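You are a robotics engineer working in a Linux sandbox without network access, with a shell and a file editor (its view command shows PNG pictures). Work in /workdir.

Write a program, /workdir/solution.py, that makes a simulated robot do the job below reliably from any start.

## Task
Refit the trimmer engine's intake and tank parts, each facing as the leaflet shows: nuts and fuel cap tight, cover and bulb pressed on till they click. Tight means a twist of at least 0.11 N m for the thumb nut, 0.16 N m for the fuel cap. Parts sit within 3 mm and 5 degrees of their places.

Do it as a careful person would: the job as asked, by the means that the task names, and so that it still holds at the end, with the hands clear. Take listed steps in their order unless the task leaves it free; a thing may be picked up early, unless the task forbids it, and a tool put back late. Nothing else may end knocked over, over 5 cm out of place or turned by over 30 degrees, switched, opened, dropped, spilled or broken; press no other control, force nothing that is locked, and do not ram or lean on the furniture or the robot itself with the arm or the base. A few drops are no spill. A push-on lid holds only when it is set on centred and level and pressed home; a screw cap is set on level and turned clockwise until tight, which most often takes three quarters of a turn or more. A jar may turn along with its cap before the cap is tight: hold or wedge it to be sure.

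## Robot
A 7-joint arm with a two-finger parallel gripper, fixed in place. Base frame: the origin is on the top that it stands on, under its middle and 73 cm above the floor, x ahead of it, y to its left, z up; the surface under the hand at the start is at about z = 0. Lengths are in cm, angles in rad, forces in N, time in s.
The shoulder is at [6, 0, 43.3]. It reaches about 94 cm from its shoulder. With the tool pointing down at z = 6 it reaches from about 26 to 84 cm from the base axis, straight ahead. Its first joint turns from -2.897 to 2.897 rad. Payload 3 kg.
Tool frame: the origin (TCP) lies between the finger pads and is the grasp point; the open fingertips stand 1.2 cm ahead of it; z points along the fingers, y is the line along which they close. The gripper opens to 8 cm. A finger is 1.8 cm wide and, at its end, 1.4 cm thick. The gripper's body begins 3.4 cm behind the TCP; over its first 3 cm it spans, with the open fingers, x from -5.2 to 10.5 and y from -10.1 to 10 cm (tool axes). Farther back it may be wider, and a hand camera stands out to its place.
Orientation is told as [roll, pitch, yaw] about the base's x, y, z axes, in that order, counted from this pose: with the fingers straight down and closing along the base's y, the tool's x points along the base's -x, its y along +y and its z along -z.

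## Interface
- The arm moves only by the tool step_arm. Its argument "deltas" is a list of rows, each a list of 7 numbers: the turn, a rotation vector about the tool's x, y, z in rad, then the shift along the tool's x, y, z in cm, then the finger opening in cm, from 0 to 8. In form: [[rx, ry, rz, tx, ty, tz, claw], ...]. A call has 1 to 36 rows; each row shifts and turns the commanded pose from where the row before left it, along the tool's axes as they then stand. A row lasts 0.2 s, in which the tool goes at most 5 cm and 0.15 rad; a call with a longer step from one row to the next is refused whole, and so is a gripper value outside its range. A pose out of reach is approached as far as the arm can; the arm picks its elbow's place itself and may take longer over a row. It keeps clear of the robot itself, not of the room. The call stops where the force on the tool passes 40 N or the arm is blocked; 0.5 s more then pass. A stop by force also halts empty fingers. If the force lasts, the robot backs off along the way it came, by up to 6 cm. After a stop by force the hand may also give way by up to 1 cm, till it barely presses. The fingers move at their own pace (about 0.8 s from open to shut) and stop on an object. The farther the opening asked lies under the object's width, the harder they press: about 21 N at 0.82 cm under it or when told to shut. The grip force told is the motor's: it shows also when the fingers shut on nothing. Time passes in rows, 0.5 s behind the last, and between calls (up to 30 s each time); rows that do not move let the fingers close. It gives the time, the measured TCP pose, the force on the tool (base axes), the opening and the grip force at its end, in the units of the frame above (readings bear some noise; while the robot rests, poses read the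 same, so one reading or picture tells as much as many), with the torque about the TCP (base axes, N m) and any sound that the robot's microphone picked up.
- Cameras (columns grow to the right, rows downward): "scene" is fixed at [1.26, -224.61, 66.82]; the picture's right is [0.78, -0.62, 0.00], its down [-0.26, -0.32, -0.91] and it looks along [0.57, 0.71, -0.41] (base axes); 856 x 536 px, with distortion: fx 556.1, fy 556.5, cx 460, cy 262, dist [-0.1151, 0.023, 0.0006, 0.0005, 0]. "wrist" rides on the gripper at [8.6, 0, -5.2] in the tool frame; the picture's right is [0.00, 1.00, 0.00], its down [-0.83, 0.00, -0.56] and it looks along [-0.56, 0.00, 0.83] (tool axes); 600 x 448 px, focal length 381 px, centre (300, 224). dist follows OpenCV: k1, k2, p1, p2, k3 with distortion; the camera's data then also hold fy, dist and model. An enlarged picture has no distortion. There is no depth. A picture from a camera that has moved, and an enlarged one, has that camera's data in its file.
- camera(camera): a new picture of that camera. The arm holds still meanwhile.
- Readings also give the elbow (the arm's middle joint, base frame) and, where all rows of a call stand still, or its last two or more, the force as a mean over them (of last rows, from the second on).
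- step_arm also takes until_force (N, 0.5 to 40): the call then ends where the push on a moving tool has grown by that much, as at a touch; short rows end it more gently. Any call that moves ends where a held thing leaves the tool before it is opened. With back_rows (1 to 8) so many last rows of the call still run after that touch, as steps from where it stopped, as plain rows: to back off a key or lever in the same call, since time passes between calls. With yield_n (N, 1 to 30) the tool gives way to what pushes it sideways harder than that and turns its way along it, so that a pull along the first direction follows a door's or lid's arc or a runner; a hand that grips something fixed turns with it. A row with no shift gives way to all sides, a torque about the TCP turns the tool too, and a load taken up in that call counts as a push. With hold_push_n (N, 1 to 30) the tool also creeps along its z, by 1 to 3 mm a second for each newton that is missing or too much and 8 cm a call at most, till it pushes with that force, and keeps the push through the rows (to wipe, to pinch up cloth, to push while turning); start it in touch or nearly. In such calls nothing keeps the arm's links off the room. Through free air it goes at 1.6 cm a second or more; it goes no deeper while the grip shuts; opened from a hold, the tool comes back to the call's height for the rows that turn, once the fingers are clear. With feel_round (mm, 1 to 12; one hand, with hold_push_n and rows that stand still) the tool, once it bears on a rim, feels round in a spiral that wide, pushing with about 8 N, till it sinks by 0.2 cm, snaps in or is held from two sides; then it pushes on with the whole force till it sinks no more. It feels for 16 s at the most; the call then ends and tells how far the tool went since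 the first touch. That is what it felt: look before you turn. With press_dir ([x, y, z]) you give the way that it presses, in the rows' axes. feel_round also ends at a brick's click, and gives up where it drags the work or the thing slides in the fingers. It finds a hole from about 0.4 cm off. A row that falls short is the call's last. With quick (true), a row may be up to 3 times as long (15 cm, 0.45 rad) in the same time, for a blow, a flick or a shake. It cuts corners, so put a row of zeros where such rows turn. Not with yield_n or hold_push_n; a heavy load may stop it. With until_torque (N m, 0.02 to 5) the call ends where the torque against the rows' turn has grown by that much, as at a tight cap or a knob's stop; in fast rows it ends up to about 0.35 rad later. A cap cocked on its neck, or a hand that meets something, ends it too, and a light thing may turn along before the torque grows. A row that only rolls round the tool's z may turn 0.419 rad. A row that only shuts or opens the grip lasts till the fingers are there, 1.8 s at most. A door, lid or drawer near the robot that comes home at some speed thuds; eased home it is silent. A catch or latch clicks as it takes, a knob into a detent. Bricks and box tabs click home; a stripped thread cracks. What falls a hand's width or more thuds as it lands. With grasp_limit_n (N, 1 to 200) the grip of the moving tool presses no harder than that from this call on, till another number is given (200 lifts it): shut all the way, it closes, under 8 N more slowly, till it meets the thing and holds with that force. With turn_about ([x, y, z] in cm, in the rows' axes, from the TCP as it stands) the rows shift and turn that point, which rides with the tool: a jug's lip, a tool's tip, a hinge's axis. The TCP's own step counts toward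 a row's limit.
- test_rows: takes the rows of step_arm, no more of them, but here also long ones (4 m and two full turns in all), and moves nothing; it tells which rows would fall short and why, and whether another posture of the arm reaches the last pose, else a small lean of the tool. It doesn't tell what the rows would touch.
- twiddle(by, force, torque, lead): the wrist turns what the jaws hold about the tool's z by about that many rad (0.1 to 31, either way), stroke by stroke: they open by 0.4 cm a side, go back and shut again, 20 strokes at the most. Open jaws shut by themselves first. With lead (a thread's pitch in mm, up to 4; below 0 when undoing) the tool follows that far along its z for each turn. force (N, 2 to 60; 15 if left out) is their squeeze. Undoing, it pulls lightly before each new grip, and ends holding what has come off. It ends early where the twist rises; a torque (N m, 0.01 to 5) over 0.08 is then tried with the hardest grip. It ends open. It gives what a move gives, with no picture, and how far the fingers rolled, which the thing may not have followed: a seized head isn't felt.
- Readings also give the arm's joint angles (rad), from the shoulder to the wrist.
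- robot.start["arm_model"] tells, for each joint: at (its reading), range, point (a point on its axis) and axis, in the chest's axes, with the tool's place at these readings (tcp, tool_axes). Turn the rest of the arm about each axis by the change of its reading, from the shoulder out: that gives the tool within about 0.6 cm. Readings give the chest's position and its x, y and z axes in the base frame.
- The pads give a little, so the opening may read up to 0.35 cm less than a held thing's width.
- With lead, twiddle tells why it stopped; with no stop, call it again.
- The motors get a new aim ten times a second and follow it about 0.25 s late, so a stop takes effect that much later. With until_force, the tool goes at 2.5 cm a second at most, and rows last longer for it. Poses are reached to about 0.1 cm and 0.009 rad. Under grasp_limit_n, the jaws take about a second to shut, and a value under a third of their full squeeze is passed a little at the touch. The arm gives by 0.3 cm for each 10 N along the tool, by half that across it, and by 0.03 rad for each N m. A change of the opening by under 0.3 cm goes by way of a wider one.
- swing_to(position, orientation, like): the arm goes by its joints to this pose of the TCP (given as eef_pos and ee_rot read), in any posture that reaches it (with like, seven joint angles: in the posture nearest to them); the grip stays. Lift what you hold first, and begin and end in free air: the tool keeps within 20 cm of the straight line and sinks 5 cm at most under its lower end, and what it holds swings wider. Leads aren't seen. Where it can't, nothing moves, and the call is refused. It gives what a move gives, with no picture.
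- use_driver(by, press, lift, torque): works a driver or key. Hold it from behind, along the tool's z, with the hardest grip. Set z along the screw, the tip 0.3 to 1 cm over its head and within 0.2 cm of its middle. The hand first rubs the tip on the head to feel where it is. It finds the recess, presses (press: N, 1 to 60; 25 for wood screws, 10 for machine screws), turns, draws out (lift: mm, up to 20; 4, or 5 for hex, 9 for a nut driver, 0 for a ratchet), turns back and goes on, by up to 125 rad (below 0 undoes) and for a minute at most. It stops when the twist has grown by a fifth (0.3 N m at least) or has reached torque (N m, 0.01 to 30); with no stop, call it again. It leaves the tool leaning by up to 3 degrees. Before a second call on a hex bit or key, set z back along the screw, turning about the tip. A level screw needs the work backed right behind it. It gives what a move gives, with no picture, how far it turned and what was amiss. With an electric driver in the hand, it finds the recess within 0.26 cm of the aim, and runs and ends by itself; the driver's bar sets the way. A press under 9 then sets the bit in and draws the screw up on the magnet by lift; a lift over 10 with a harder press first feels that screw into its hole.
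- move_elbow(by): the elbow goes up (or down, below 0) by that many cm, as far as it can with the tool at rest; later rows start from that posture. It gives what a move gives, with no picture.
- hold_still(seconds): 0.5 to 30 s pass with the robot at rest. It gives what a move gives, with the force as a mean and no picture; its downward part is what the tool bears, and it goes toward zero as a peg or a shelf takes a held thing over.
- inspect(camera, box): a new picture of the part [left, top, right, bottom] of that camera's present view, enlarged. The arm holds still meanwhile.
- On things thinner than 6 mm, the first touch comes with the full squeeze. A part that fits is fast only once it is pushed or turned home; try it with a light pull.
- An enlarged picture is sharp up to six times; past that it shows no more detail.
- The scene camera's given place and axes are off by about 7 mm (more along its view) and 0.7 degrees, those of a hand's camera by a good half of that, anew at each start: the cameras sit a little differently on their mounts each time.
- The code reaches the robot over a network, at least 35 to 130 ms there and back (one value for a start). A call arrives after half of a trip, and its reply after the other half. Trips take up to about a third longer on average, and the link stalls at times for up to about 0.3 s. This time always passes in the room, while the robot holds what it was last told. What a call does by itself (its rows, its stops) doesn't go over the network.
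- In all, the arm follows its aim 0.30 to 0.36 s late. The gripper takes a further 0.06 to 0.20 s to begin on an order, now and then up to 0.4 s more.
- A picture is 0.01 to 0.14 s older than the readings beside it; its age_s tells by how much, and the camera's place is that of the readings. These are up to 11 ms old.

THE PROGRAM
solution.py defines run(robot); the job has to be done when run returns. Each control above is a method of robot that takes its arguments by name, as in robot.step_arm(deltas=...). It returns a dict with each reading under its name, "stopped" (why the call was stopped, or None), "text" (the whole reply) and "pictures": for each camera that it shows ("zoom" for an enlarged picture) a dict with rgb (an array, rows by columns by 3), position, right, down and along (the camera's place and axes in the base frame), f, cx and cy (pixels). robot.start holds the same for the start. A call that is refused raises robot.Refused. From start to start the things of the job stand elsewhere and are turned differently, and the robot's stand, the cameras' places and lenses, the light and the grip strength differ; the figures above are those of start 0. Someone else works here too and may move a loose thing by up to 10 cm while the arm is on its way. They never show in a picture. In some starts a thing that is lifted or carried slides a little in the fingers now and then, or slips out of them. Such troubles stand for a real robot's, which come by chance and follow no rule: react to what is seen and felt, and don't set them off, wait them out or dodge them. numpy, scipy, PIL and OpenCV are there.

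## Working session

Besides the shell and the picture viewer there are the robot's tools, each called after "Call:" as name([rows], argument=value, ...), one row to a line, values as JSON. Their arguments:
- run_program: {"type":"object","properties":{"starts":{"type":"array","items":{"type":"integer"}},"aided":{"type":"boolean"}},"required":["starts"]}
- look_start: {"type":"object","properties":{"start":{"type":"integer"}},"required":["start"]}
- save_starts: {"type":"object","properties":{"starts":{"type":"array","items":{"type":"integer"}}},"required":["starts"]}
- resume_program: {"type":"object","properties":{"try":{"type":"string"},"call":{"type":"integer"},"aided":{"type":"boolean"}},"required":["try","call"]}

Start 0 reads:
time: 0.0
eef_pos: [27.37, 37.06, 38.38]
ee_rot: [0.0, 0.0, 0.0]
force: [-0.7, 0.2, 0.8]
ft_torque: [-0.01, 0.04, -0.02]
finger_gap: 8.02
gripper_force: 0.1
joint angles: [1.019, -0.302, 0.028, 2.527, 0.01, 0.916, 1.04]
elbow: [5.26, -1.36, 75.93]
chest position: [-0.0, -0.0, 43.32]
chest axes: [[1.0, 0.0002, 0.0], [-0.0002, 1.0, 0.0], [0.0, 0.0, 1.0]]
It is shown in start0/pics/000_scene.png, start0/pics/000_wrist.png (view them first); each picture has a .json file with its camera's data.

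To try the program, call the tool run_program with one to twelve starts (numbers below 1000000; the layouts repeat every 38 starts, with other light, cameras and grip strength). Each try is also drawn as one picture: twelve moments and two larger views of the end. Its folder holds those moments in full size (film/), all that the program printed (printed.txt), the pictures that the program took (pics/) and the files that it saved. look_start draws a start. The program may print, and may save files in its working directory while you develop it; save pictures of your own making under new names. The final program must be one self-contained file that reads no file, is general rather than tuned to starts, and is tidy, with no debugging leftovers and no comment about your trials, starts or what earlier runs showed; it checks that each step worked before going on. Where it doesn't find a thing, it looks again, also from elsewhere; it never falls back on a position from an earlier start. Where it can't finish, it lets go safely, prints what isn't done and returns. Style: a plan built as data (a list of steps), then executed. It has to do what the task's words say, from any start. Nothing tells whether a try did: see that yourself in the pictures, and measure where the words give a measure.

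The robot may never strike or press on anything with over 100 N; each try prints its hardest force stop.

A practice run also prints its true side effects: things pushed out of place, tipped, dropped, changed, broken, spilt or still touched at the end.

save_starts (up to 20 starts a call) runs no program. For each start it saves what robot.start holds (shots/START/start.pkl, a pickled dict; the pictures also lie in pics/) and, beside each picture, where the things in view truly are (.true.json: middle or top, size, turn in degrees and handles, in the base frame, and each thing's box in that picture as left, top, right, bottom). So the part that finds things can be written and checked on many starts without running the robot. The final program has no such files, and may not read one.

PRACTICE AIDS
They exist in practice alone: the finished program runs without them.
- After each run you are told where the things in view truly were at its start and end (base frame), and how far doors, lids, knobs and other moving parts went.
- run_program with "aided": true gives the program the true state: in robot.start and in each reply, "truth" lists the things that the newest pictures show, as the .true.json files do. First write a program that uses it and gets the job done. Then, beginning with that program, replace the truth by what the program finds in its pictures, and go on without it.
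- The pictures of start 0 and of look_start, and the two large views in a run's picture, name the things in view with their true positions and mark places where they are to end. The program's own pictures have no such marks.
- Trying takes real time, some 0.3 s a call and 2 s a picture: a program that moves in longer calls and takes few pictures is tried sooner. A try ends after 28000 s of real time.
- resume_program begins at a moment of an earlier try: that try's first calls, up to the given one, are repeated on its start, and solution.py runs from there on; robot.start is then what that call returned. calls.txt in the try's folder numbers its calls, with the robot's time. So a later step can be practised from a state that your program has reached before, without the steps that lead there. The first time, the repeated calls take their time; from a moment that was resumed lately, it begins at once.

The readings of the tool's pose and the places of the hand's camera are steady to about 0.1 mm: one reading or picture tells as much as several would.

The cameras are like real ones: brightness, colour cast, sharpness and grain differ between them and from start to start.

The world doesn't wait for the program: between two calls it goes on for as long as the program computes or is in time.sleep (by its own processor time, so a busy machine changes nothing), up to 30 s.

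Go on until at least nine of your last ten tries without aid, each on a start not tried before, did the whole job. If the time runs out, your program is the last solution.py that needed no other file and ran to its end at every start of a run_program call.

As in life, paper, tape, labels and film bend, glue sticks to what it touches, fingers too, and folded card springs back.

```bash
cd /workdir; ls -laR . | head -50; cat start0/pics/*.json; nproc; free -g; python3 -c "import cv2, scipy, numpy; print(cv2.__version__, scipy.__version__, numpy.__version__)"
```

```text
.:
total 16
drwxr-xr-x  4 agent agent 4096 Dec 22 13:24 .
drwxr-xr-x 22 root  root  4096 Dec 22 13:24 ..
drwxr-xr-x  2 agent agent 4096 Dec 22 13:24 pics
drwxr-xr-x  3 agent agent 4096 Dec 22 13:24 start0

./pics:
total 8
drwxr-xr-x 2 agent agent 4096 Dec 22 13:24 .
drwxr-xr-x 4 agent agent 4096 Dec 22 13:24 ..

./start0:
total 12
drwxr-xr-x 3 agent agent 4096 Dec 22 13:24 .
drwxr-xr-x 4 agent agent 4096 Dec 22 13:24 ..
drwxr-xr-x 2 agent agent 4096 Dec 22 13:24 pics

./start0/pics:
total 952
drwxr-xr-x 2 agent agent   4096 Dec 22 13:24 .
drwxr-xr-x 3 agent agent   4096 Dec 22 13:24 ..
-rw-r--r-- 1 agent agent    269 Jan  1  1970 000_scene.json
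-rw-r--r-- 1 agent agent 596844 Jan  1  1970 000_scene.png
-rw-r--r-- 1 agent agent    192 Jan  1  1970 000_wrist.json
-rw-r--r-- 1 agent agent 357648 Jan  1  1970 000_wrist.png
{"position": [1.26, -224.61, 66.82], "right": [0.7807, -0.6248, 0.0], "down": [-0.2561, -0.32, -0.9122], "along": [0.57, 0.7122, -0.4098], "f": 556.1, "cx": 460.0, "cy": 262.0, "fy": 556.5, "dist": [-0.1151, 0.023, 0.0006, 0.0005, 0], "model": "radial", "age_s": 0.028}{"position": [18.6, 37.06, 43.52], "right": [-0.0011, 1.0, -0.0006], "down": [0.8266, 0.0012, 0.5627], "along": [0.5627, 0.0001, -0.8266], "f": 381.4, "cx": 300.0, "cy": 224.0, "age_s": 0.047}2
               total        used        free      shared  buff/cache   available
Mem:               3           0           3           0           0           3
Swap:              0           0           0
4.12.0 1.16.1 2.3.5
```

View /workdir/start0/pics/000_scene.png

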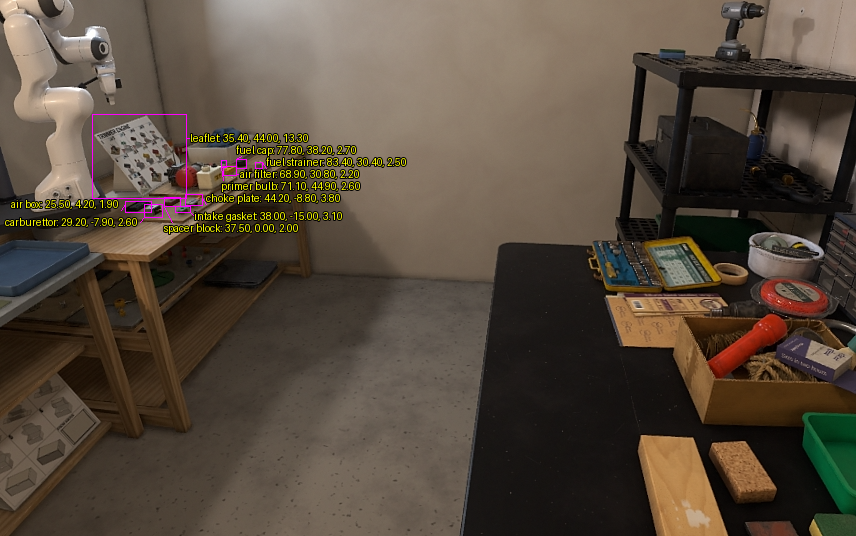

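View /workdir/start0/pics/000_wrist.png

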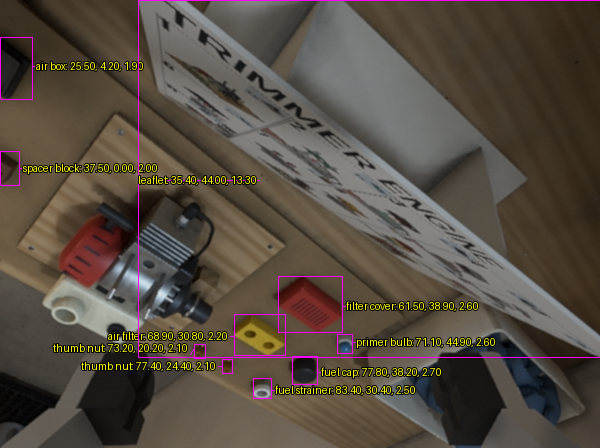

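Call:
save_starts(starts=[0,1,2,3,4,5,6,7,8,9,10,11,12,13,14,15,16,17,18,19])

```text
shots/0: start.pkl, pics/000_scene.true.json, pics/000_wrist.true.json
shots/1: start.pkl, pics/000_scene.true.json, pics/000_wrist.true.json
shots/2: start.pkl, pics/000_scene.true.json, pics/000_wrist.true.json
shots/3: start.pkl, pics/000_scene.true.json, pics/000_wrist.true.json
shots/4: start.pkl, pics/000_scene.true.json, pics/000_wrist.true.json
shots/5: start.pkl, pics/000_scene.true.json, pics/000_wrist.true.json
shots/6: start.pkl, pics/000_scene.true.json, pics/000_wrist.true.json
shots/7: start.pkl, pics/000_scene.true.json, pics/000_wrist.true.json
shots/8: start.pkl, pics/000_scene.true.json, pics/000_wrist.true.json
shots/9: start.pkl, pics/000_scene.true.json, pics/000_wrist.true.json
shots/10: start.pkl, pics/000_scene.true.json, pics/000_wrist.true.json
shots/11: start.pkl, pics/000_scene.true.json, pics/000_wrist.true.json
shots/12: start.pkl, pics/000_scene.true.json, pics/000_wrist.true.json
shots/13: start.pkl, pics/000_scene.true.json, pics/000_wrist.true.json
shots/14: start.pkl, pics/000_scene.true.json, pics/000_wrist.true.json
shots/15: start.pkl, pics/000_scene.true.json, pics/000_wrist.true.json
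shots/16: start.pkl, pics/000_scene.true.json, pics/000_wrist.true.json
shots/17: start.pkl, pics/000_scene.true.json, pics/000_wrist.true.json
shots/18: start.pkl, pics/000_scene.true.json, pics/000_wrist.true.json
shots/19: start.pkl, pics/000_scene.true.json, pics/000_wrist.true.json
```

Call:
look_start(start=1)

```text
time: 0.0
eef_pos: [46.77, -12.83, 37.9]
ee_rot: [0.0, 0.0, 0.0]
force: [-0.1, -0.7, 0.0]
ft_torque: [-0.01, 0.01, 0.02]
finger_gap: 8.01
gripper_force: 0.1
joint angles: [-0.072, -0.304, -0.229, 2.534, -0.087, 0.904, -0.237]
elbow: [3.96, -1.87, 75.97]
chest position: [0.0, 0.02, 43.3]
chest axes: [[1.0, 0.0002, 0.0], [-0.0002, 1.0, 0.0], [0.0, 0.0, 1.0]]
pictures: runs/002_start1/pics/000_scene.png, runs/002_start1/pics/000_wrist.png
```

```bash
cd /workdir; cat shots/0/pics/000_scene.true.json; echo; cat shots/0/pics/000_wrist.true.json; echo; python3 -c "
import pickle
d=pickle.load(open('shots/0/start.pkl','rb'))
for k,v in d.items():
    if k!='pictures': print(k,v)
print({k:{a:b for a,b in v.items() if a!='rgb'} for k,v in d['pictures'].items()})
"; pip list 2>/dev/null; which gcc g++ cc
```

```text
{"time_s": 0.0, "things": [{"name": "intake gasket", "centre": [38.0, -15.0, 3.1], "size": [5.6, 3.2, 0.2], "yaw": 45.0, "tilt": 0, "foot_top_z": [3.0, 3.2], "box": [175, 206, 190, 212]}, {"name": "spacer block", "centre": [37.5, 0.0, 2.0], "size": [5.6, 3.2, 1.6], "yaw": 45.0, "tilt": 0, "foot_top_z": [1.2, 2.8], "box": [164, 197, 180, 206]}, {"name": "carburettor", "centre": [29.2, -7.9, 2.6], "size": [5.4, 5.7, 2.8], "yaw": 45.0, "tilt": 0, "foot_top_z": [1.2, 4.0], "box": [144, 204, 162, 217]}, {"name": "choke plate", "centre": [44.2, -8.8, 3.8], "size": [8.4, 3.4, 1.5], "yaw": 45.0, "tilt": 0, "foot_top_z": [3.0, 4.5], "box": [185, 194, 202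, 205]}, {"name": "air box", "centre": [25.5, 4.2, 1.9], "size": [8.8, 5.4, 1.4], "yaw": 45.0, "tilt": 0, "foot_top_z": [1.2, 2.6], "box": [125, 201, 151, 212]}, {"name": "air filter", "centre": [68.9, 30.8, 2.2], "size": [7.5, 4.1, 2.0], "yaw": 45.0, "tilt": 0, "foot_top_z": [1.2, 3.2], "box": [223, 166, 236, 175]}, {"name": "fuel strainer", "centre": [83.4, 30.4, 2.5], "size": [3.1, 3.0, 2.5], "yaw": 45.0, "tilt": 0, "foot_top_z": [1.2, 3.7], "box": [255, 162, 262, 168]}, {"name": "thumb nut", "centre": [73.2, 20.2, 2.1], "size": [1.6, 1.5, 1.8], "yaw": 45.0, "tilt": 0, "foot_top_z": [1.2, 3.0]}, {"name": "thumb nut", "centre": [77.4, 24.4, 2.1], "size": [1.6, 1.5, 1.8], "yaw": 45.0, "tilt": 0, "foot_top_z": [1.2, 3.0]}, {"name": "filter cover", "centre": [61.5, 38.9, 2.6], "size": [8.8, 5.4, 2.8], "yaw": 45.0, "tilt": 0, "foot_top_z": [1.2, 4.0]}, {"name": "fuel cap", "centre": [77.8, 38.2, 2.7], "size": [4.3, 4.3, 2.9], "yaw": 45.0, "tilt": 0, "foot_top_z": [1.2, 4.1], "box": [236, 159, 246, 168]}, {"name": "primer bulb", "centre": [71.1, 44.9, 2.6], "size": [2.4, 2.3, 2.7], "yaw": 45.0, "tilt": 0, "foot_top_z": [1.2, 3.9], "box": [221, 160, 226, 167]}, {"name": "leaflet", "centre": [35.4, 44.0, 13.3], "size": [42.0, 19.3, 26.5], "yaw": 52.0, "tilt": 0, "foot_top_z": [0.0, 26.5], "box": [92, 114, 186, 198]}]}
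{"time_s": 0.0, "things": [{"name": "intake gasket", "centre": [38.0, -15.0, 3.1], "size": [5.6, 3.2, 0.2], "yaw": 45.0, "tilt": 0, "foot_top_z": [3.0, 3.2]}, {"name": "spacer block", "centre": [37.5, 0.0, 2.0], "size": [5.6, 3.2, 1.6], "yaw": 45.0, "tilt": 0, "foot_top_z": [1.2, 2.8], "box": [0, 151, 19, 185]}, {"name": "carburettor", "centre": [29.2, -7.9, 2.6], "size": [5.4, 5.7, 2.8], "yaw": 45.0, "tilt": 0, "foot_top_z": [1.2, 4.0]}, {"name": "choke plate", "centre": [44.2, -8.8, 3.8], "size": [8.4, 3.4, 1.5], "yaw": 45.0, "tilt": 0, "foot_top_z": [3.0, 4.5]}, {"name": "air box", "centre": [25.5, 4.2, 1.9], "size": [8.8, 5.4, 1.4], "yaw": 45.0, "tilt": 0, "foot_top_z": [1.2, 2.6], "box": [0, 37, 32, 99]}, {"name": "air filter", "centre": [68.9, 30.8, 2.2], "size": [7.5, 4.1, 2.0], "yaw": 45.0, "tilt": 0, "foot_top_z": [1.2, 3.2], "box": [234, 314, 285, 355]}, {"name": "fuel strainer", "centre": [83.4, 30.4, 2.5], "size": [3.1, 3.0, 2.5], "yaw": 45.0, "tilt": 0, "foot_top_z": [1.2, 3.7], "box": [253, 378, 271, 398]}, {"name": "thumb nut", "centre": [73.2, 20.2, 2.1], "size": [1.6, 1.5, 1.8], "yaw": 45.0, "tilt": 0, "foot_top_z": [1.2, 3.0], "box": [194, 344, 205, 358]}, {"name": "thumb nut", "centre": [77.4, 24.4, 2.1], "size": [1.6, 1.5, 1.8], "yaw": 45.0, "tilt": 0, "foot_top_z": [1.2, 3.0], "box": [222, 359, 232, 373]}, {"name": "filter cover", "centre": [61.5, 38.9, 2.6], "size": [8.8, 5.4, 2.8], "yaw": 45.0, "tilt": 0, "foot_top_z": [1.2, 4.0], "box": [278, 276, 342, 332]}, {"name": "fuel cap", "centre": [77.8, 38.2, 2.7], "size": [4.3, 4.3, 2.9], "yaw": 45.0, "tilt": 0, "foot_top_z": [1.2, 4.1], "box": [292, 356, 317, 384]}, {"name": "primer bulb", "centre": [71.1, 44.9, 2.6], "size": [2.4, 2.3, 2.7], "yaw": 45.0, "tilt": 0, "foot_top_z": [1.2, 3.9], "box": [337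, 334, 352, 353]}, {"name": "leaflet", "centre": [35.4, 44.0, 13.3], "size": [42.0, 19.3, 26.5], "yaw": 52.0, "tilt": 0, "foot_top_z": [0.0, 26.5], "box": [138, 0, 600, 357]}]}
stopped None
text time: 0.0
eef_pos: [27.37, 37.06, 38.38]
ee_rot: [0.0, 0.0, 0.0]
force: [-0.7, 0.2, 0.8]
ft_torque: [-0.01, 0.04, -0.02]
finger_gap: 8.02
gripper_force: 0.1
joint angles: [1.019, -0.302, 0.028, 2.527, 0.01, 0.916, 1.04]
elbow: [5.26, -1.36, 75.93]
chest position: [-0.0, -0.0, 43.32]
chest axes: [[1.0, 0.0002, 0.0], [-0.0002, 1.0, 0.0], [0.0, 0.0, 1.0]]
time 0.0
eef_pos [27.37, 37.06, 38.38]
ee_rot [0.0, 0.0, 0.0]
force [-0.7, 0.2, 0.8]
ft_torque [-0.01, 0.04, -0.02]
finger_gap 8.02
gripper_force 0.1
joint angles [1.019, -0.302, 0.028, 2.527, 0.01, 0.916, 1.04]
elbow [5.26, -1.36, 75.93]
chest position [-0.0, -0.0, 43.32]
chest axes [[1.0, 0.0002, 0.0], [-0.0002, 1.0, 0.0], [0.0, 0.0, 1.0]]
arm_model {'at': [1.01997, -0.30124, 0.02723, 2.52654, 0.01012, 0.9163, 1.03952], 'range': [[-2.86234, 2.86234], [-1.72788, 1.72788], [-2.86234, 2.86234], [0.10472, 3.03687], [-2.86234, 2.86234], [-0.57596, 3.12414], [-3.64774, 2.07694]], 'point': [[6.0, 0.0, 0.0], [6.0, 0.0, 0.0], [1.09, -7.99, 30.18], [5.02, -1.16, 32.63], [22.92, 29.48, 15.79], [22.92, 29.48, 15.79], [27.38, 37.07, 5.09]], 'axis': [[0.0, 0.0, 1.0], [-0.8521, 0.5233, 0.0], [-0.1553, -0.2529, 0.9549], [-0.8654, 0.501, -0.0081], [0.4017, 0.6841, -0.6088], [-0.8623, 0.5064, 0.0], [0.0, 0.0, -1.0]], 'slides': [False, False, False, False, False, False, False], 'tcp': [27.38, 37.07, -4.91], 'tool_axes': [[-1.0, -0.0002, 0.0], [-0.0002, 1.0, 0.0], [0.0, 0.0, -1.0]]}
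{'scene': {'position': array([   1.26, -224.61,   66.82]), 'right': array([ 0.7807, -0.6248,  0.    ]), 'down': array([-0.2561, -0.32  , -0.9122]), 'along': array([ 0.57  ,  0.7122, -0.4098]), 'f': 556.1, 'cx': 460.0, 'cy': 262.0, 'fy': 556.5, 'dist': array([-0.1151,  0.023 ,  0.0006,  0.0005,  0.    ]), 'model': 'radial', 'age_s': 0.028}, 'wrist': {'position': array([18.6 , 37.06, 43.52]), 'right': array([-1.1e-03,  1.0e+00, -6.0e-04]), 'down': array([0.8266, 0.0012, 0.5627]), 'along': array([ 5.627e-01,  1.000e-04, -8.266e-01]), 'f': 381.4, 'cx': 300.0, 'cy': 224.0, 'age_s': 0.047}}which: no gcc in (/usr/local/sbin:/usr/local/bin:/usr/sbin:/usr/bin:/sbin:/bin)
which: no g++ in (/usr/local/sbin:/usr/local/bin:/usr/sbin:/usr/bin:/sbin:/bin)
which: no cc in (/usr/local/sbin:/usr/local/bin:/usr/sbin:/usr/bin:/sbin:/bin)
```

View /workdir/runs/002_start1/pics/000_scene.png

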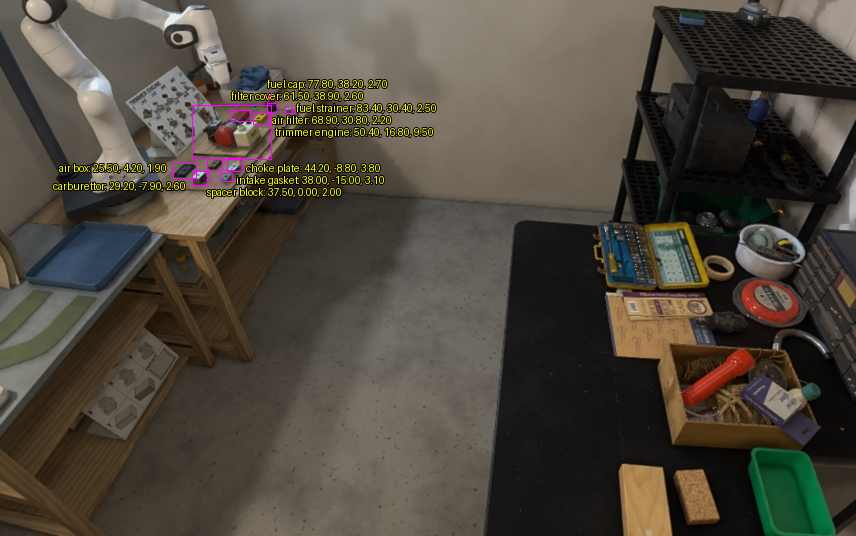

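View /workdir/runs/002_start1/pics/000_wrist.png

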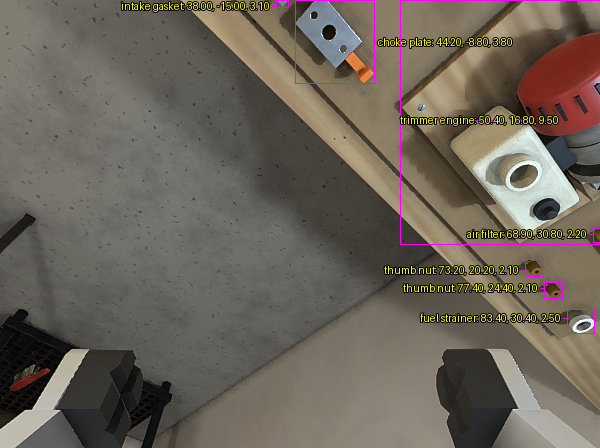

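Call:
save_starts(starts=[20,21,22,23,24,25,26,27,28,29,30,31,32,33,34,35,36,37,38,39])

```text
shots/20: start.pkl, pics/000_scene.true.json, pics/000_wrist.true.json
shots/21: start.pkl, pics/000_scene.true.json, pics/000_wrist.true.json
shots/22: start.pkl, pics/000_scene.true.json, pics/000_wrist.true.json
shots/23: start.pkl, pics/000_scene.true.json, pics/000_wrist.true.json
shots/24: start.pkl, pics/000_scene.true.json, pics/000_wrist.true.json
shots/25: start.pkl, pics/000_scene.true.json, pics/000_wrist.true.json
shots/26: start.pkl, pics/000_scene.true.json, pics/000_wrist.true.json
shots/27: start.pkl, pics/000_scene.true.json, pics/000_wrist.true.json
shots/28: start.pkl, pics/000_scene.true.json, pics/000_wrist.true.json
shots/29: start.pkl, pics/000_scene.true.json, pics/000_wrist.true.json
shots/30: start.pkl, pics/000_scene.true.json, pics/000_wrist.true.json
shots/31: start.pkl, pics/000_scene.true.json, pics/000_wrist.true.json
shots/32: start.pkl, pics/000_scene.true.json, pics/000_wrist.true.json
shots/33: start.pkl, pics/000_scene.true.json, pics/000_wrist.true.json
shots/34: start.pkl, pics/000_scene.true.json, pics/000_wrist.true.json
shots/35: start.pkl, pics/000_scene.true.json, pics/000_wrist.true.json
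shots/36: start.pkl, pics/000_scene.true.json, pics/000_wrist.true.json
shots/37: start.pkl, pics/000_scene.true.json, pics/000_wrist.true.json
shots/38: start.pkl, pics/000_scene.true.json, pics/000_wrist.true.json
shots/39: start.pkl, pics/000_scene.true.json, pics/000_wrist.true.json
```

```bash
cd /workdir; cat > tab.py <<'E'
import json,pickle
names=['trimmer engine','leaflet','intake gasket','spacer block','carburettor','choke plate','air box','air filter','fuel strainer','thumb nut','filter cover','fuel cap','primer bulb']
for s in range(40):
    try: d=pickle.load(open(f'shots/{s}/start.pkl','rb'))
    except: continue
    T={}
    for c in ('scene','wrist'):
        for t in json.load(open(f'shots/{s}/pics/000_{c}.true.json'))['things']:
            T[t['name']]=t
    print(s,[round(v) for v in d['eef_pos']],d['ee_rot'][2],[round(v) for v in d['pictures']['scene']['position']],' '.join(f"{n.split()[-1][:4]}:{T[n]['centre'][0]:.0f},{T[n]['centre'][1]:.0f},{T[n]['yaw']:.0f}" for n in names if n in T), [k for k in T if k not in names])
E
python3 tab.py
```

```text
0 [27, 37, 38] 0.0 [1, -225, 67] leaf:35,44,52 gask:38,-15,45 bloc:38,0,45 carb:29,-8,45 plat:44,-9,45 box:26,4,45 filt:69,31,45 stra:83,30,45 nut:77,24,45 cove:62,39,45 cap:78,38,45 bulb:71,45,45 []
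1 [47, -13, 38] 0.0 [11, -209, 107] engi:50,17,45 gask:38,-15,45 bloc:38,0,45 carb:29,-8,45 plat:44,-9,45 box:26,4,45 filt:69,31,45 stra:83,30,45 nut:77,24,45 cove:62,39,45 cap:78,38,45 []
2 [51, 22, 35] 0.0 [62, -278, 55] engi:50,17,45 leaf:24,37,60 gask:38,-15,45 bloc:38,0,45 carb:29,-8,45 plat:44,-9,45 box:26,4,45 filt:69,31,45 stra:83,30,45 nut:77,24,45 cove:62,39,45 cap:78,38,45 bulb:71,45,45 ['brown work board']
3 [47, -14, 36] 0.0 [8, -176, 142] engi:50,17,45 gask:38,-15,45 bloc:38,0,45 carb:29,-8,45 plat:44,-9,45 box:26,4,45 filt:69,31,45 stra:83,30,45 nut:77,24,45 cove:62,39,45 cap:78,38,45 bulb:71,45,45 []
4 [49, 12, 30] 0.0 [2, -185, 132] engi:50,17,45 leaf:26,38,54 gask:38,-15,45 bloc:38,0,45 carb:29,-8,45 plat:44,-9,45 box:26,4,45 filt:69,31,45 stra:83,30,45 nut:77,24,45 cove:62,39,45 cap:78,38,45 bulb:71,45,45 ['brown work board']
5 [34, 30, 35] 0.0 [223, -73, 120] engi:50,17,45 leaf:24,41,20 gask:38,-15,45 bloc:38,0,45 carb:29,-8,45 plat:44,-9,45 box:26,4,45 filt:69,31,45 stra:83,30,45 nut:77,24,45 cove:62,39,45 cap:78,38,45 bulb:71,45,45 ['brown work board']
6 [27, 40, 31] 0.0 [-9, -179, 135] engi:50,17,45 leaf:26,31,50 gask:38,-15,45 bloc:38,0,45 carb:29,-8,45 plat:44,-9,45 box:26,4,45 filt:69,31,45 stra:83,30,45 nut:77,24,45 cove:62,39,45 cap:78,38,45 bulb:71,45,45 []
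7 [47, -11, 33] 0.0 [31, -197, 134] engi:50,17,45 gask:38,-15,45 bloc:38,0,45 carb:29,-8,45 plat:44,-9,45 box:26,4,45 filt:69,31,45 stra:83,30,45 nut:77,24,45 cove:62,39,45 cap:78,38,45 ['brown work board']
8 [48, 10, 32] 0.0 [2, -295, 102] engi:50,17,45 leaf:32,40,39 gask:38,-15,45 bloc:38,0,45 carb:29,-8,45 plat:44,-9,45 box:26,4,45 filt:69,31,45 stra:83,30,45 nut:77,24,45 cove:62,39,45 cap:78,38,45 bulb:71,45,45 ['brown work board']
9 [47, 6, 33] 0.0 [7, -198, 120] engi:50,17,45 gask:38,-15,45 bloc:38,0,45 carb:29,-8,45 plat:44,-9,45 box:26,4,45 filt:69,31,45 stra:83,30,45 nut:77,24,45 cove:62,39,45 cap:78,38,45 bulb:71,45,45 ['brown work board']
10 [44, -21, 36] 0.0 [247, -111, 139] gask:38,-15,45 bloc:38,0,45 carb:29,-8,45 plat:44,-9,45 box:26,4,45 filt:69,31,45 stra:83,30,45 nut:73,20,45 cove:62,39,45 cap:78,38,45 bulb:71,45,45 []
11 [56, -7, 39] 0.0 [-19, -188, 108] engi:50,17,45 gask:38,-15,45 bloc:38,0,45 carb:29,-8,45 plat:44,-9,45 box:26,4,45 filt:69,31,45 stra:83,30,45 nut:77,24,45 cove:62,39,45 cap:78,38,45 bulb:71,45,45 ['brown work board']
12 [49, 4, 36] 0.0 [-1, -232, 130] engi:50,17,45 leaf:29,34,49 gask:38,-15,45 bloc:38,0,45 carb:29,-8,45 plat:44,-9,45 box:26,4,45 filt:69,31,45 stra:83,30,45 nut:77,24,45 cove:62,39,45 cap:78,38,45 ['brown work board']
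13 [47, -11, 33] 0.0 [0, -184, 131] engi:50,17,45 gask:38,-15,45 bloc:38,0,45 carb:29,-8,45 plat:44,-9,45 box:26,4,45 filt:69,31,45 stra:83,30,45 nut:77,24,45 cove:62,39,45 cap:78,38,45 bulb:71,45,45 ['brown work board']
14 [48, -3, 29] 0.0 [-16, -215, 142] engi:50,17,45 gask:38,-15,45 bloc:38,0,45 carb:29,-8,45 plat:44,-9,45 box:26,4,45 filt:69,31,45 stra:83,30,45 nut:77,24,45 cove:62,39,45 cap:78,38,45 bulb:71,45,45 ['brown work board']
15 [45, -18, 30] 0.0 [6, -258, 86] engi:50,17,45 gask:38,-15,45 bloc:38,0,45 carb:29,-8,45 plat:44,-9,45 box:26,4,45 filt:69,31,45 stra:83,30,45 nut:73,20,45 cove:62,39,45 cap:78,38,45 bulb:71,45,45 ['brown work board']
16 [49, 26, 33] 0.0 [22, -235, 50] engi:50,17,45 leaf:29,38,52 gask:38,-15,45 bloc:38,0,45 carb:29,-8,45 plat:44,-9,45 box:26,4,45 filt:69,31,45 stra:83,30,45 nut:77,24,45 cove:62,39,45 cap:78,38,45 bulb:71,45,45 ['brown work board']
17 [40, 32, 30] 0.0 [4, -228, 139] engi:50,17,45 leaf:30,38,45 gask:38,-15,45 bloc:38,0,45 carb:29,-8,45 plat:44,-9,45 box:26,4,45 filt:69,31,45 stra:83,30,45 nut:77,24,45 cove:62,39,45 cap:78,38,45 bulb:71,45,45 ['brown work board']
18 [32, 37, 38] 0.0 [210, -91, 135] engi:50,17,45 leaf:24,42,24 gask:38,-15,45 bloc:38,0,45 carb:29,-8,45 plat:44,-9,45 box:26,4,45 filt:69,31,45 stra:83,30,45 nut:77,24,45 cove:62,39,45 cap:78,38,45 bulb:71,45,45 []
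19 [50, 2, 34] 0.0 [49, -241, 54] engi:50,17,45 gask:38,-15,45 bloc:38,0,45 carb:29,-8,45 plat:44,-9,45 box:26,4,45 filt:69,31,45 stra:83,30,45 nut:77,24,45 cove:62,39,45 cap:78,38,45 ['brown work board']
20 [46, 13, 37] 0.0 [30, -300, 109] engi:50,17,45 leaf:26,32,51 gask:38,-15,45 bloc:38,0,45 carb:29,-8,45 plat:44,-9,45 box:26,4,45 filt:69,31,45 stra:83,30,45 nut:77,24,45 cove:62,39,45 cap:78,38,45 bulb:71,45,45 ['brown work board']
21 [27, 41, 37] 0.0 [-3, -200, 115] leaf:30,38,50 gask:38,-15,45 bloc:38,0,45 carb:29,-8,45 plat:44,-9,45 box:26,4,45 filt:69,31,45 stra:83,30,45 nut:77,24,45 cove:62,39,45 cap:78,38,45 bulb:71,45,45 []
22 [32, 38, 33] 0.0 [-11, -169, 140] engi:50,17,45 leaf:33,43,42 gask:38,-15,45 bloc:38,0,45 carb:29,-8,45 plat:44,-9,45 box:26,4,45 filt:69,31,45 stra:83,30,45 nut:77,24,45 cove:62,39,45 cap:78,38,45 bulb:71,45,45 ['brown work board']
23 [44, -28, 32] 0.0 [30, -265, 89] gask:38,-15,45 bloc:38,0,45 carb:29,-8,45 plat:44,-9,45 box:26,4,45 filt:69,31,45 stra:83,30,45 cove:62,39,45 cap:78,38,45 bulb:71,45,45 []
24 [55, 1, 39] 0.0 [-20, -242, 94] engi:50,17,45 gask:38,-15,45 bloc:38,0,45 carb:29,-8,45 plat:44,-9,45 box:26,4,45 filt:69,31,45 stra:83,30,45 nut:77,24,45 cove:62,39,45 cap:78,38,45 bulb:71,45,45 ['brown work board']
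25 [40, 15, 32] 0.0 [-23, -164, 131] engi:50,17,45 leaf:32,42,39 gask:38,-15,45 bloc:38,0,45 carb:29,-8,45 plat:44,-9,45 box:26,4,45 filt:69,31,45 stra:83,30,45 nut:77,24,45 cove:62,39,45 cap:78,38,45 bulb:71,45,45 ['brown work board']
26 [48, 2, 34] 0.0 [21, -235, 140] engi:50,17,45 gask:38,-15,45 bloc:38,0,45 carb:29,-8,45 plat:44,-9,45 box:26,4,45 filt:69,31,45 stra:83,30,45 nut:77,24,45 cove:62,39,45 cap:78,38,45 ['brown work board']
27 [47, 4, 29] 0.0 [-35, -207, 134] engi:50,17,45 leaf:30,39,43 gask:38,-15,45 bloc:38,0,45 carb:29,-8,45 plat:44,-9,45 box:26,4,45 filt:69,31,45 stra:83,30,45 nut:77,24,45 cove:62,39,45 cap:78,38,45 bulb:71,45,45 ['brown work board']
28 [47, 24, 32] 0.0 [30, -264, 90] engi:50,17,45 leaf:35,44,50 gask:38,-15,45 bloc:38,0,45 carb:29,-8,45 plat:44,-9,45 box:26,4,45 filt:69,31,45 stra:83,30,45 nut:77,24,45 cove:62,39,45 cap:78,38,45 bulb:71,45,45 ['brown work board']
29 [50, 1, 37] 0.0 [-13, -219, 141] engi:50,17,45 gask:38,-15,45 bloc:38,0,45 carb:29,-8,45 plat:44,-9,45 box:26,4,45 filt:69,31,45 stra:83,30,45 nut:77,24,45 cove:62,39,45 cap:78,38,45 bulb:71,45,45 ['brown work board']
30 [47, 13, 37] 0.0 [19, -305, 88] engi:50,17,45 leaf:28,36,48 gask:38,-15,45 bloc:38,0,45 carb:29,-8,45 plat:44,-9,45 box:26,4,45 filt:69,31,45 stra:83,30,45 nut:77,24,45 cove:62,39,45 cap:78,38,45 bulb:71,45,45 ['brown work board']
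31 [36, 29, 37] 0.0 [2, -184, 132] engi:50,17,45 leaf:35,44,52 gask:38,-15,45 bloc:38,0,45 carb:29,-8,45 plat:44,-9,45 box:26,4,45 filt:69,31,45 stra:83,30,45 nut:77,24,45 cove:62,39,45 cap:78,38,45 bulb:71,45,45 ['brown work board']
32 [32, 43, 31] 0.0 [45, -274, 68] engi:50,17,45 leaf:30,40,54 gask:38,-15,45 bloc:38,0,45 carb:29,-8,45 plat:44,-9,45 box:26,4,45 filt:69,31,45 stra:83,30,45 nut:77,24,45 cove:62,39,45 cap:78,38,45 bulb:71,45,45 []
33 [25, 37, 35] 0.0 [-4, -193, 124] leaf:35,43,44 gask:38,-15,45 bloc:38,0,45 carb:29,-8,45 plat:44,-9,45 box:26,4,45 filt:69,31,45 stra:83,30,45 nut:77,24,45 cove:62,39,45 cap:78,38,45 bulb:71,45,45 []
34 [44, -8, 34] 0.0 [214, -77, 129] engi:50,17,45 gask:38,-15,45 bloc:38,0,45 carb:29,-8,45 plat:44,-9,45 box:26,4,45 filt:69,31,45 stra:83,30,45 nut:77,24,45 cove:62,39,45 cap:78,38,45 bulb:71,45,45 ['brown work board']
35 [48, -4, 29] 0.0 [-6, -191, 118] engi:50,17,45 gask:38,-15,45 bloc:38,0,45 carb:29,-8,45 plat:44,-9,45 box:26,4,45 filt:69,31,45 stra:83,30,45 nut:77,24,45 cove:62,39,45 cap:78,38,45 bulb:71,45,45 ['brown work board']
36 [42, -24, 30] 0.0 [211, -60, 134] gask:38,-15,45 bloc:38,0,45 carb:29,-8,45 plat:44,-9,45 box:26,4,45 filt:69,31,45 stra:83,30,45 nut:77,24,45 cove:62,39,45 cap:78,38,45 bulb:71,45,45 []
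37 [38, 32, 30] 0.0 [-11, -192, 111] engi:50,17,45 leaf:33,42,43 gask:38,-15,45 bloc:38,0,45 carb:29,-8,45 plat:44,-9,45 box:26,4,45 filt:69,31,45 stra:83,30,45 nut:77,24,45 cove:62,39,45 cap:78,38,45 bulb:71,45,45 ['brown work board']
38 [50, -10, 39] 0.0 [-12, -204, 91] engi:50,17,45 gask:38,-15,45 bloc:38,0,45 carb:29,-8,45 plat:44,-9,45 box:26,4,45 filt:69,31,45 stra:83,30,45 nut:77,24,45 cove:62,39,45 cap:78,38,45 bulb:71,45,45 []
39 [43, 15, 38] 0.0 [10, -203, 114] engi:50,17,45 leaf:33,44,47 gask:38,-15,45 bloc:38,0,45 carb:29,-8,45 plat:44,-9,45 box:26,4,45 filt:69,31,45 stra:83,30,45 nut:77,24,45 cove:62,39,45 cap:78,38,45 bulb:71,45,45 ['brown work board']
```

```bash
cd /workdir; python3 - <<'E'
import json
for s in (2,4,5):
  for c in ('scene','wrist'):
    for t in json.load(open(f'shots/{s}/pics/000_{c}.true.json'))['things']:
        if t['name'] in('trimmer engine','brown work board','leaflet'): print(s,c,t)
import collections
S=collections.defaultdict(set)
for s in range(40):
  for c in ('scene','wrist'):
    for t in json.load(open(f'shots/{s}/pics/000_{c}.true.json'))['things']:
        if t['name']!='leaflet': S[t['name']].add((tuple(t.get('centre',[])),tuple(t.get('size',[])),t.get('yaw')))
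for k,v in S.items(): print(k,v)
from PIL import Image
W=Image.new('RGB',(600*3,448*3))
for i,s in enumerate((2,4,5,8,9,14,20,25,27)):
    W.paste(Image.open(f'shots/{s}/pics/000_wrist.png'),(600*(i%3),448*(i//3)))
W.save('pics/m.png')
E
```

```text
2 scene {'name': 'trimmer engine', 'centre': [50.4, 16.8, 9.5], 'size': [26.0, 26.5, 16.6], 'yaw': 45.0, 'tilt': 0, 'foot_top_z': [1.2, 17.8], 'box': [323, 119, 411, 168]}
2 scene {'name': 'brown work board', 'centre': [50.9, 15.6, 1.5], 'size': [76.0, 34.0, 3.0], 'yaw': 45.0, 'tilt': 0, 'foot_top_z': [0.0, 3.0], 'box': [269, 145, 457, 184]}
2 scene {'name': 'leaflet', 'centre': [24.5, 36.9, 13.3], 'size': [42.0, 19.3, 26.5], 'yaw': 60.0, 'tilt': 0, 'foot_top_z': [0.0, 26.5], 'box': [265, 91, 349, 165]}
2 wrist {'name': 'trimmer engine', 'centre': [50.4, 16.8, 9.5], 'size': [26.0, 26.5, 16.6], 'yaw': 45.0, 'tilt': 0, 'foot_top_z': [1.2, 17.8], 'box': [51, 0, 449, 229]}
2 wrist {'name': 'brown work board', 'centre': [50.9, 15.6, 1.5], 'size': [76.0, 34.0, 3.0], 'yaw': 45.0, 'tilt': 0, 'foot_top_z': [0.0, 3.0], 'box': [0, 0, 576, 336]}
2 wrist {'name': 'leaflet', 'centre': [24.5, 36.9, 13.3], 'size': [42.0, 19.3, 26.5], 'yaw': 60.0, 'tilt': 0, 'foot_top_z': [0.0, 26.5]}
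4 scene {'name': 'trimmer engine', 'centre': [50.4, 16.8, 9.5], 'size': [26.0, 26.5, 16.6], 'yaw': 45.0, 'tilt': 0, 'foot_top_z': [1.2, 17.8], 'box': [187, 116, 266, 172]}
4 scene {'name': 'brown work board', 'centre': [50.9, 15.6, 1.5], 'size': [76.0, 34.0, 3.0], 'yaw': 45.0, 'tilt': 0, 'foot_top_z': [0.0, 3.0], 'box': [162, 104, 292, 215]}
4 scene {'name': 'leaflet', 'centre': [26.4, 37.6, 13.3], 'size': [42.0, 19.3, 26.5], 'yaw': 54.0, 'tilt': 0, 'foot_top_z': [0.0, 26.5], 'box': [109, 78, 194, 188]}
4 wrist {'name': 'trimmer engine', 'centre': [50.4, 16.8, 9.5], 'size': [26.0, 26.5, 16.6], 'yaw': 45.0, 'tilt': 0, 'foot_top_z': [1.2, 17.8], 'box': [135, 0, 572, 265]}
4 wrist {'name': 'brown work board', 'centre': [50.9, 15.6, 1.5], 'size': [76.0, 34.0, 3.0], 'yaw': 45.0, 'tilt': 0, 'foot_top_z': [0.0, 3.0], 'box': [0, 0, 600, 368]}
4 wrist {'name': 'leaflet', 'centre': [26.4, 37.6, 13.3], 'size': [42.0, 19.3, 26.5], 'yaw': 54.0, 'tilt': 0, 'foot_top_z': [0.0, 26.5]}
5 scene {'name': 'leaflet', 'centre': [24.0, 41.0, 13.3], 'size': [42.0, 19.3, 26.5], 'yaw': 20.0, 'tilt': 0, 'foot_top_z': [0.0, 26.5], 'box': [688, 181, 796, 278]}
5 scene {'name': 'trimmer engine', 'centre': [50.4, 16.8, 9.5], 'size': [26.0, 26.5, 16.6], 'yaw': 45.0, 'tilt': 0, 'foot_top_z': [1.2, 17.8], 'box': [659, 237, 746, 306]}
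5 scene {'name': 'brown work board', 'centre': [50.9, 15.6, 1.5], 'size': [76.0, 34.0, 3.0], 'yaw': 45.0, 'tilt': 0, 'foot_top_z': [0.0, 3.0], 'box': [601, 232, 806, 348]}
5 wrist {'name': 'leaflet', 'centre': [24.0, 41.0, 13.3], 'size': [42.0, 19.3, 26.5], 'yaw': 20.0, 'tilt': 0, 'foot_top_z': [0.0, 26.5], 'box': [326, 0, 600, 277]}
5 wrist {'name': 'trimmer engine', 'centre': [50.4, 16.8, 9.5], 'size': [26.0, 26.5, 16.6], 'yaw': 45.0, 'tilt': 0, 'foot_top_z': [1.2, 17.8], 'box': [42, 49, 345, 325]}
5 wrist {'name': 'brown work board', 'centre': [50.9, 15.6, 1.5], 'size': [76.0, 34.0, 3.0], 'yaw': 45.0, 'tilt': 0, 'foot_top_z': [0.0, 3.0], 'box': [0, 0, 468, 393]}
intake gasket {((38.0, -15.0, 3.1), (5.6, 3.2, 0.2), 45.0)}
spacer block {((37.5, 0.0, 2.0), (5.6, 3.2, 1.6), 45.0)}
carburettor {((29.2, -7.9, 2.6), (5.4, 5.7, 2.8), 45.0), ((29.2, -8.0, 2.6), (5.4, 5.7, 2.8), 45.0)}
choke plate {((44.2, -8.8, 3.8), (8.4, 3.4, 1.5), 45.0)}
air box {((25.5, 4.2, 1.9), (8.8, 5.4, 1.4), 45.0)}
air filter {((68.9, 30.8, 2.2), (7.5, 4.1, 2.0), 45.0)}
fuel strainer {((83.4, 30.4, 2.5), (3.1, 3.0, 2.5), 45.0)}
thumb nut {((73.2, 20.2, 2.1), (1.6, 1.5, 1.8), 45.0), ((77.4, 24.4, 2.1), (1.6, 1.5, 1.8), 45.0)}
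filter cover {((61.5, 38.9, 2.6), (8.8, 5.4, 2.8), 45.0)}
fuel cap {((77.8, 38.2, 2.7), (4.3, 4.3, 2.9), 45.0)}
primer bulb {((71.1, 44.9, 2.6), (2.4, 2.3, 2.7), 45.0)}
trimmer engine {((50.4, 16.8, 9.5), (26.0, 26.5, 16.6), 45.0)}
brown work board {((50.9, 15.6, 1.5), (76.0, 34.0, 3.0), 45.0)}
```

View /workdir/pics/m.png

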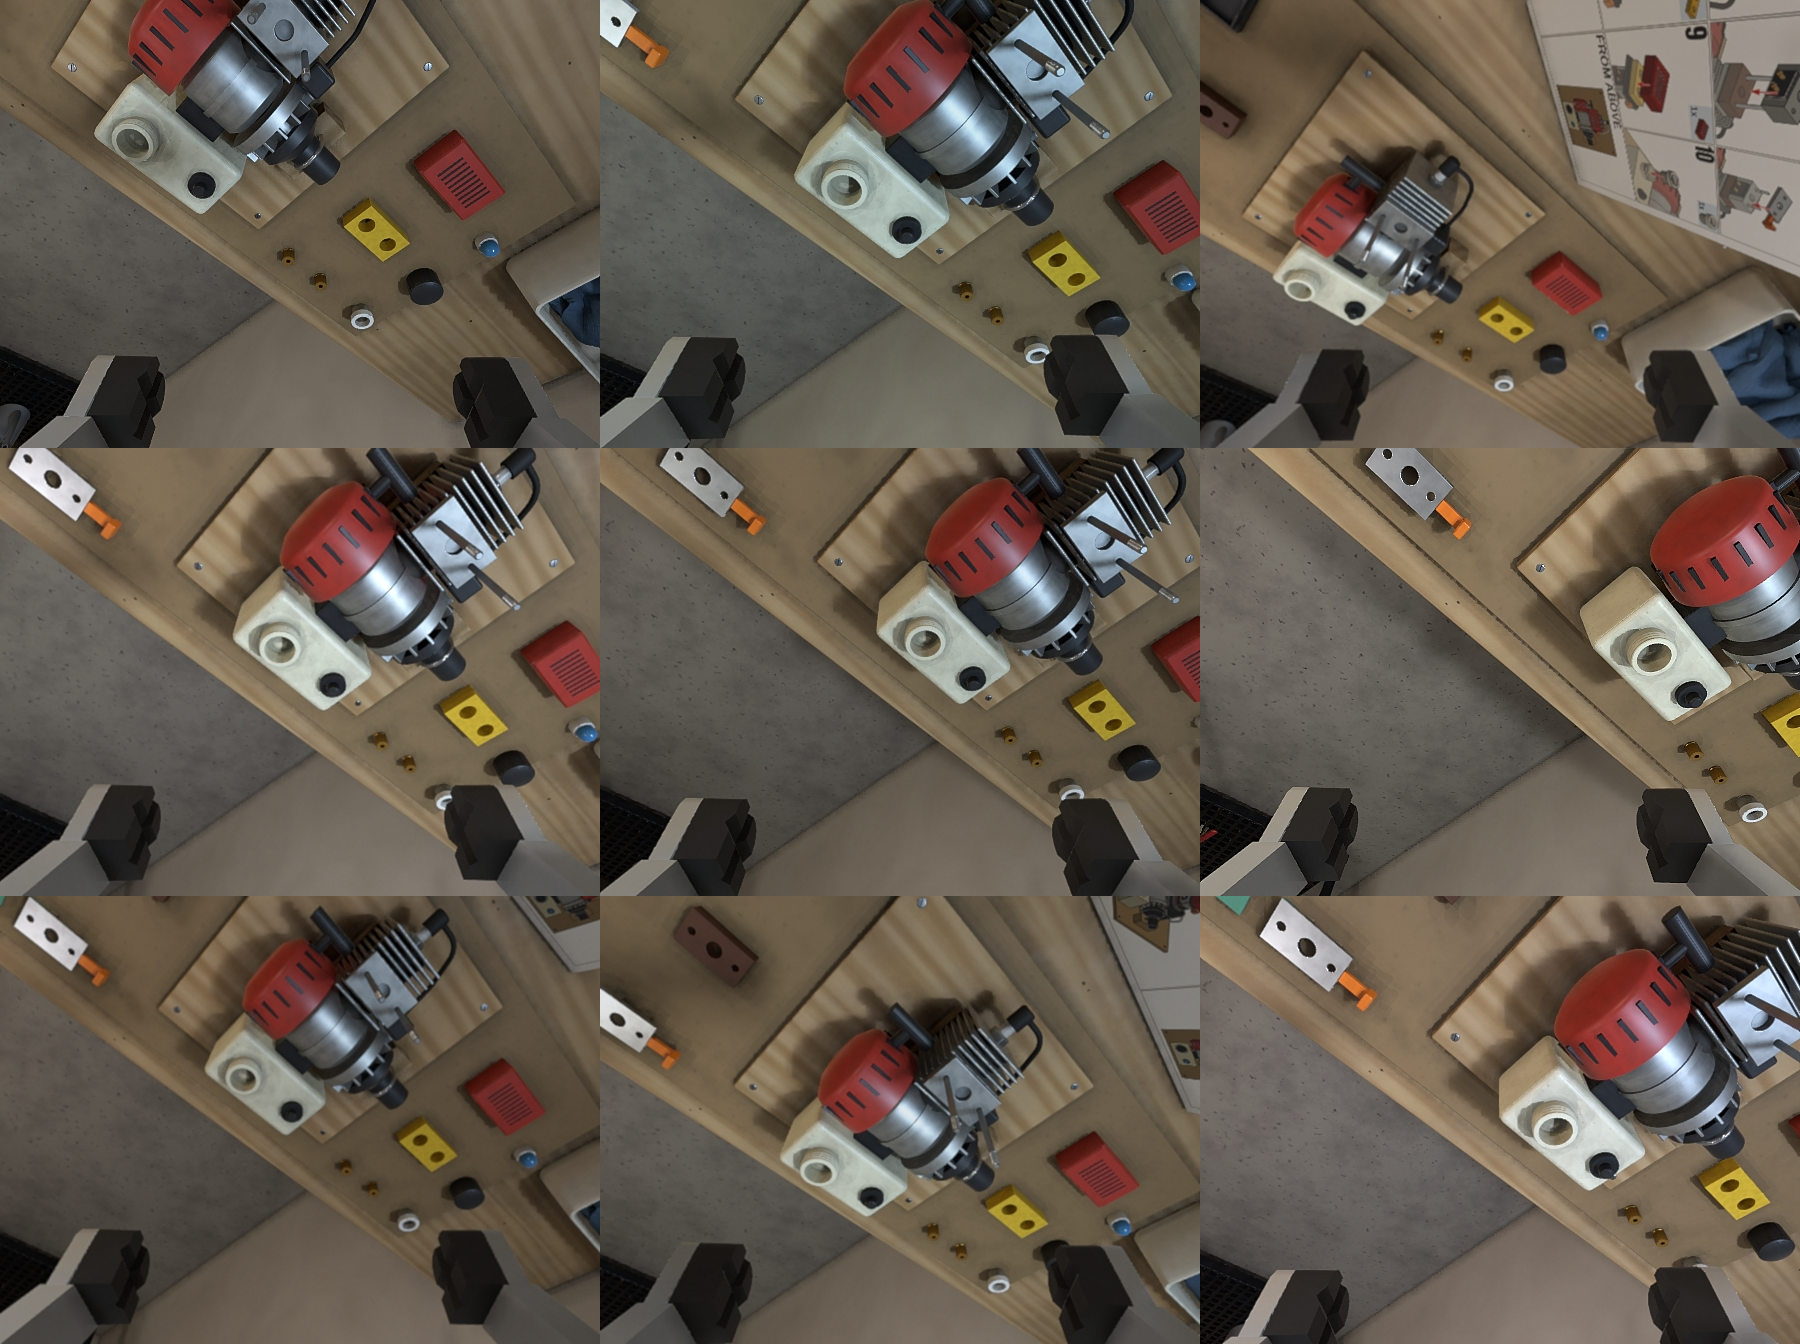

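```bash
cd /workdir; mkdir -p dev; cat > dev/base0.py <<'E'
import numpy as np, cv2, pickle
from scipy.spatial.transform import Rotation as Rot
R0=np.diag([-1.,1.,-1.])
def rot(yaw,pitch=0,roll=0): return Rot.from_euler('xyz',[roll,pitch,yaw]).as_matrix()@R0
class Arm:
    def __init__(s,robot):
        s.r=robot; s.take(robot.start); s.claw=8; s.n=0
    def take(s,o):
        s.o=o; s.p=np.array(o['eef_pos'],float); s.R=Rot.from_euler('xyz',o['ee_rot']).as_matrix()@R0; return o
    def move(s,p,R,**k):
        p=np.array(p,float)
        rv=Rot.from_matrix(s.R.T@R).as_rotvec()
        n=int(max(np.linalg.norm(p-s.p)/4,np.linalg.norm(rv)/0.14))+1
        rows=[];Rc=s.R.copy()
        for i in range(n):
            rows.append([*(rv/n),*(Rc.T@(p-s.p)/n),s.claw]); Rc=Rc@Rot.from_rotvec(rv/n).as_matrix()
        o=s.take(s.r.step_arm(deltas=[[float(v) for v in r] for r in rows],**k))
        print('move',p.round(2),(s.p-p).round(2),Rot.from_matrix(s.R.T@R).as_rotvec().round(4),o['stopped'],list(o['pictures']),o['time'])
        return o
    def aim(s,t,d,yaw,pitch=0):
        R=rot(yaw,pitch); c=np.array(t)-d*(R@np.array([-.5627,0,.8266]))
        s.move(c-R@np.array([8.6,0,-5.2]),R)
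    def snap(s,name,box=None,cam='wrist'):
        o=s.r.inspect(camera=cam,box=box) if box else s.r.camera(camera=cam)
        pic=o['pictures']['zoom' if box else cam]
        cv2.imwrite(name+'.png',pic['rgb'][...,::-1]); pickle.dump(o,open(name+'.pkl','wb'))
        print(name,pic['rgb'].shape,{k:v for k,v in pic.items() if k!='rgb'})
        return o
E
cat dev/base0.py > solution.py; cat >> solution.py <<'E'
def run(robot):
    a=Arm(robot); D=np.radians
    a.aim([24.5,36.9,13.3],48,D(150),-0.35)
    o=a.snap('leaf'); print(o['text']); print(o.keys())
    for i,(x,y) in enumerate([(120,100),(300,100),(120,220),(300,220)]):
        o=a.snap(f'leaf{i}',[x,y,x+190,y+142])
    print(o['text'])
    a.aim([50.4,16.8,9],40,D(135),0); o=a.snap('eng135'); print(o['truth'])
    a.snap('eng135z',[150,112,450,336])
    a.aim([50.4,16.8,9],40,D(45),0.6); a.snap('eng45')
    a.snap('eng45z',[150,112,450,336])
    a.aim([35,-5,2],40,D(45),0.6); a.snap('left')
    a.snap('leftz',[130,97,470,351])
    a.aim([73,33,2],42,D(45),0.3); a.snap('right')
    a.snap('rightz',[130,97,470,351])
E
```

```text
(no output)
```

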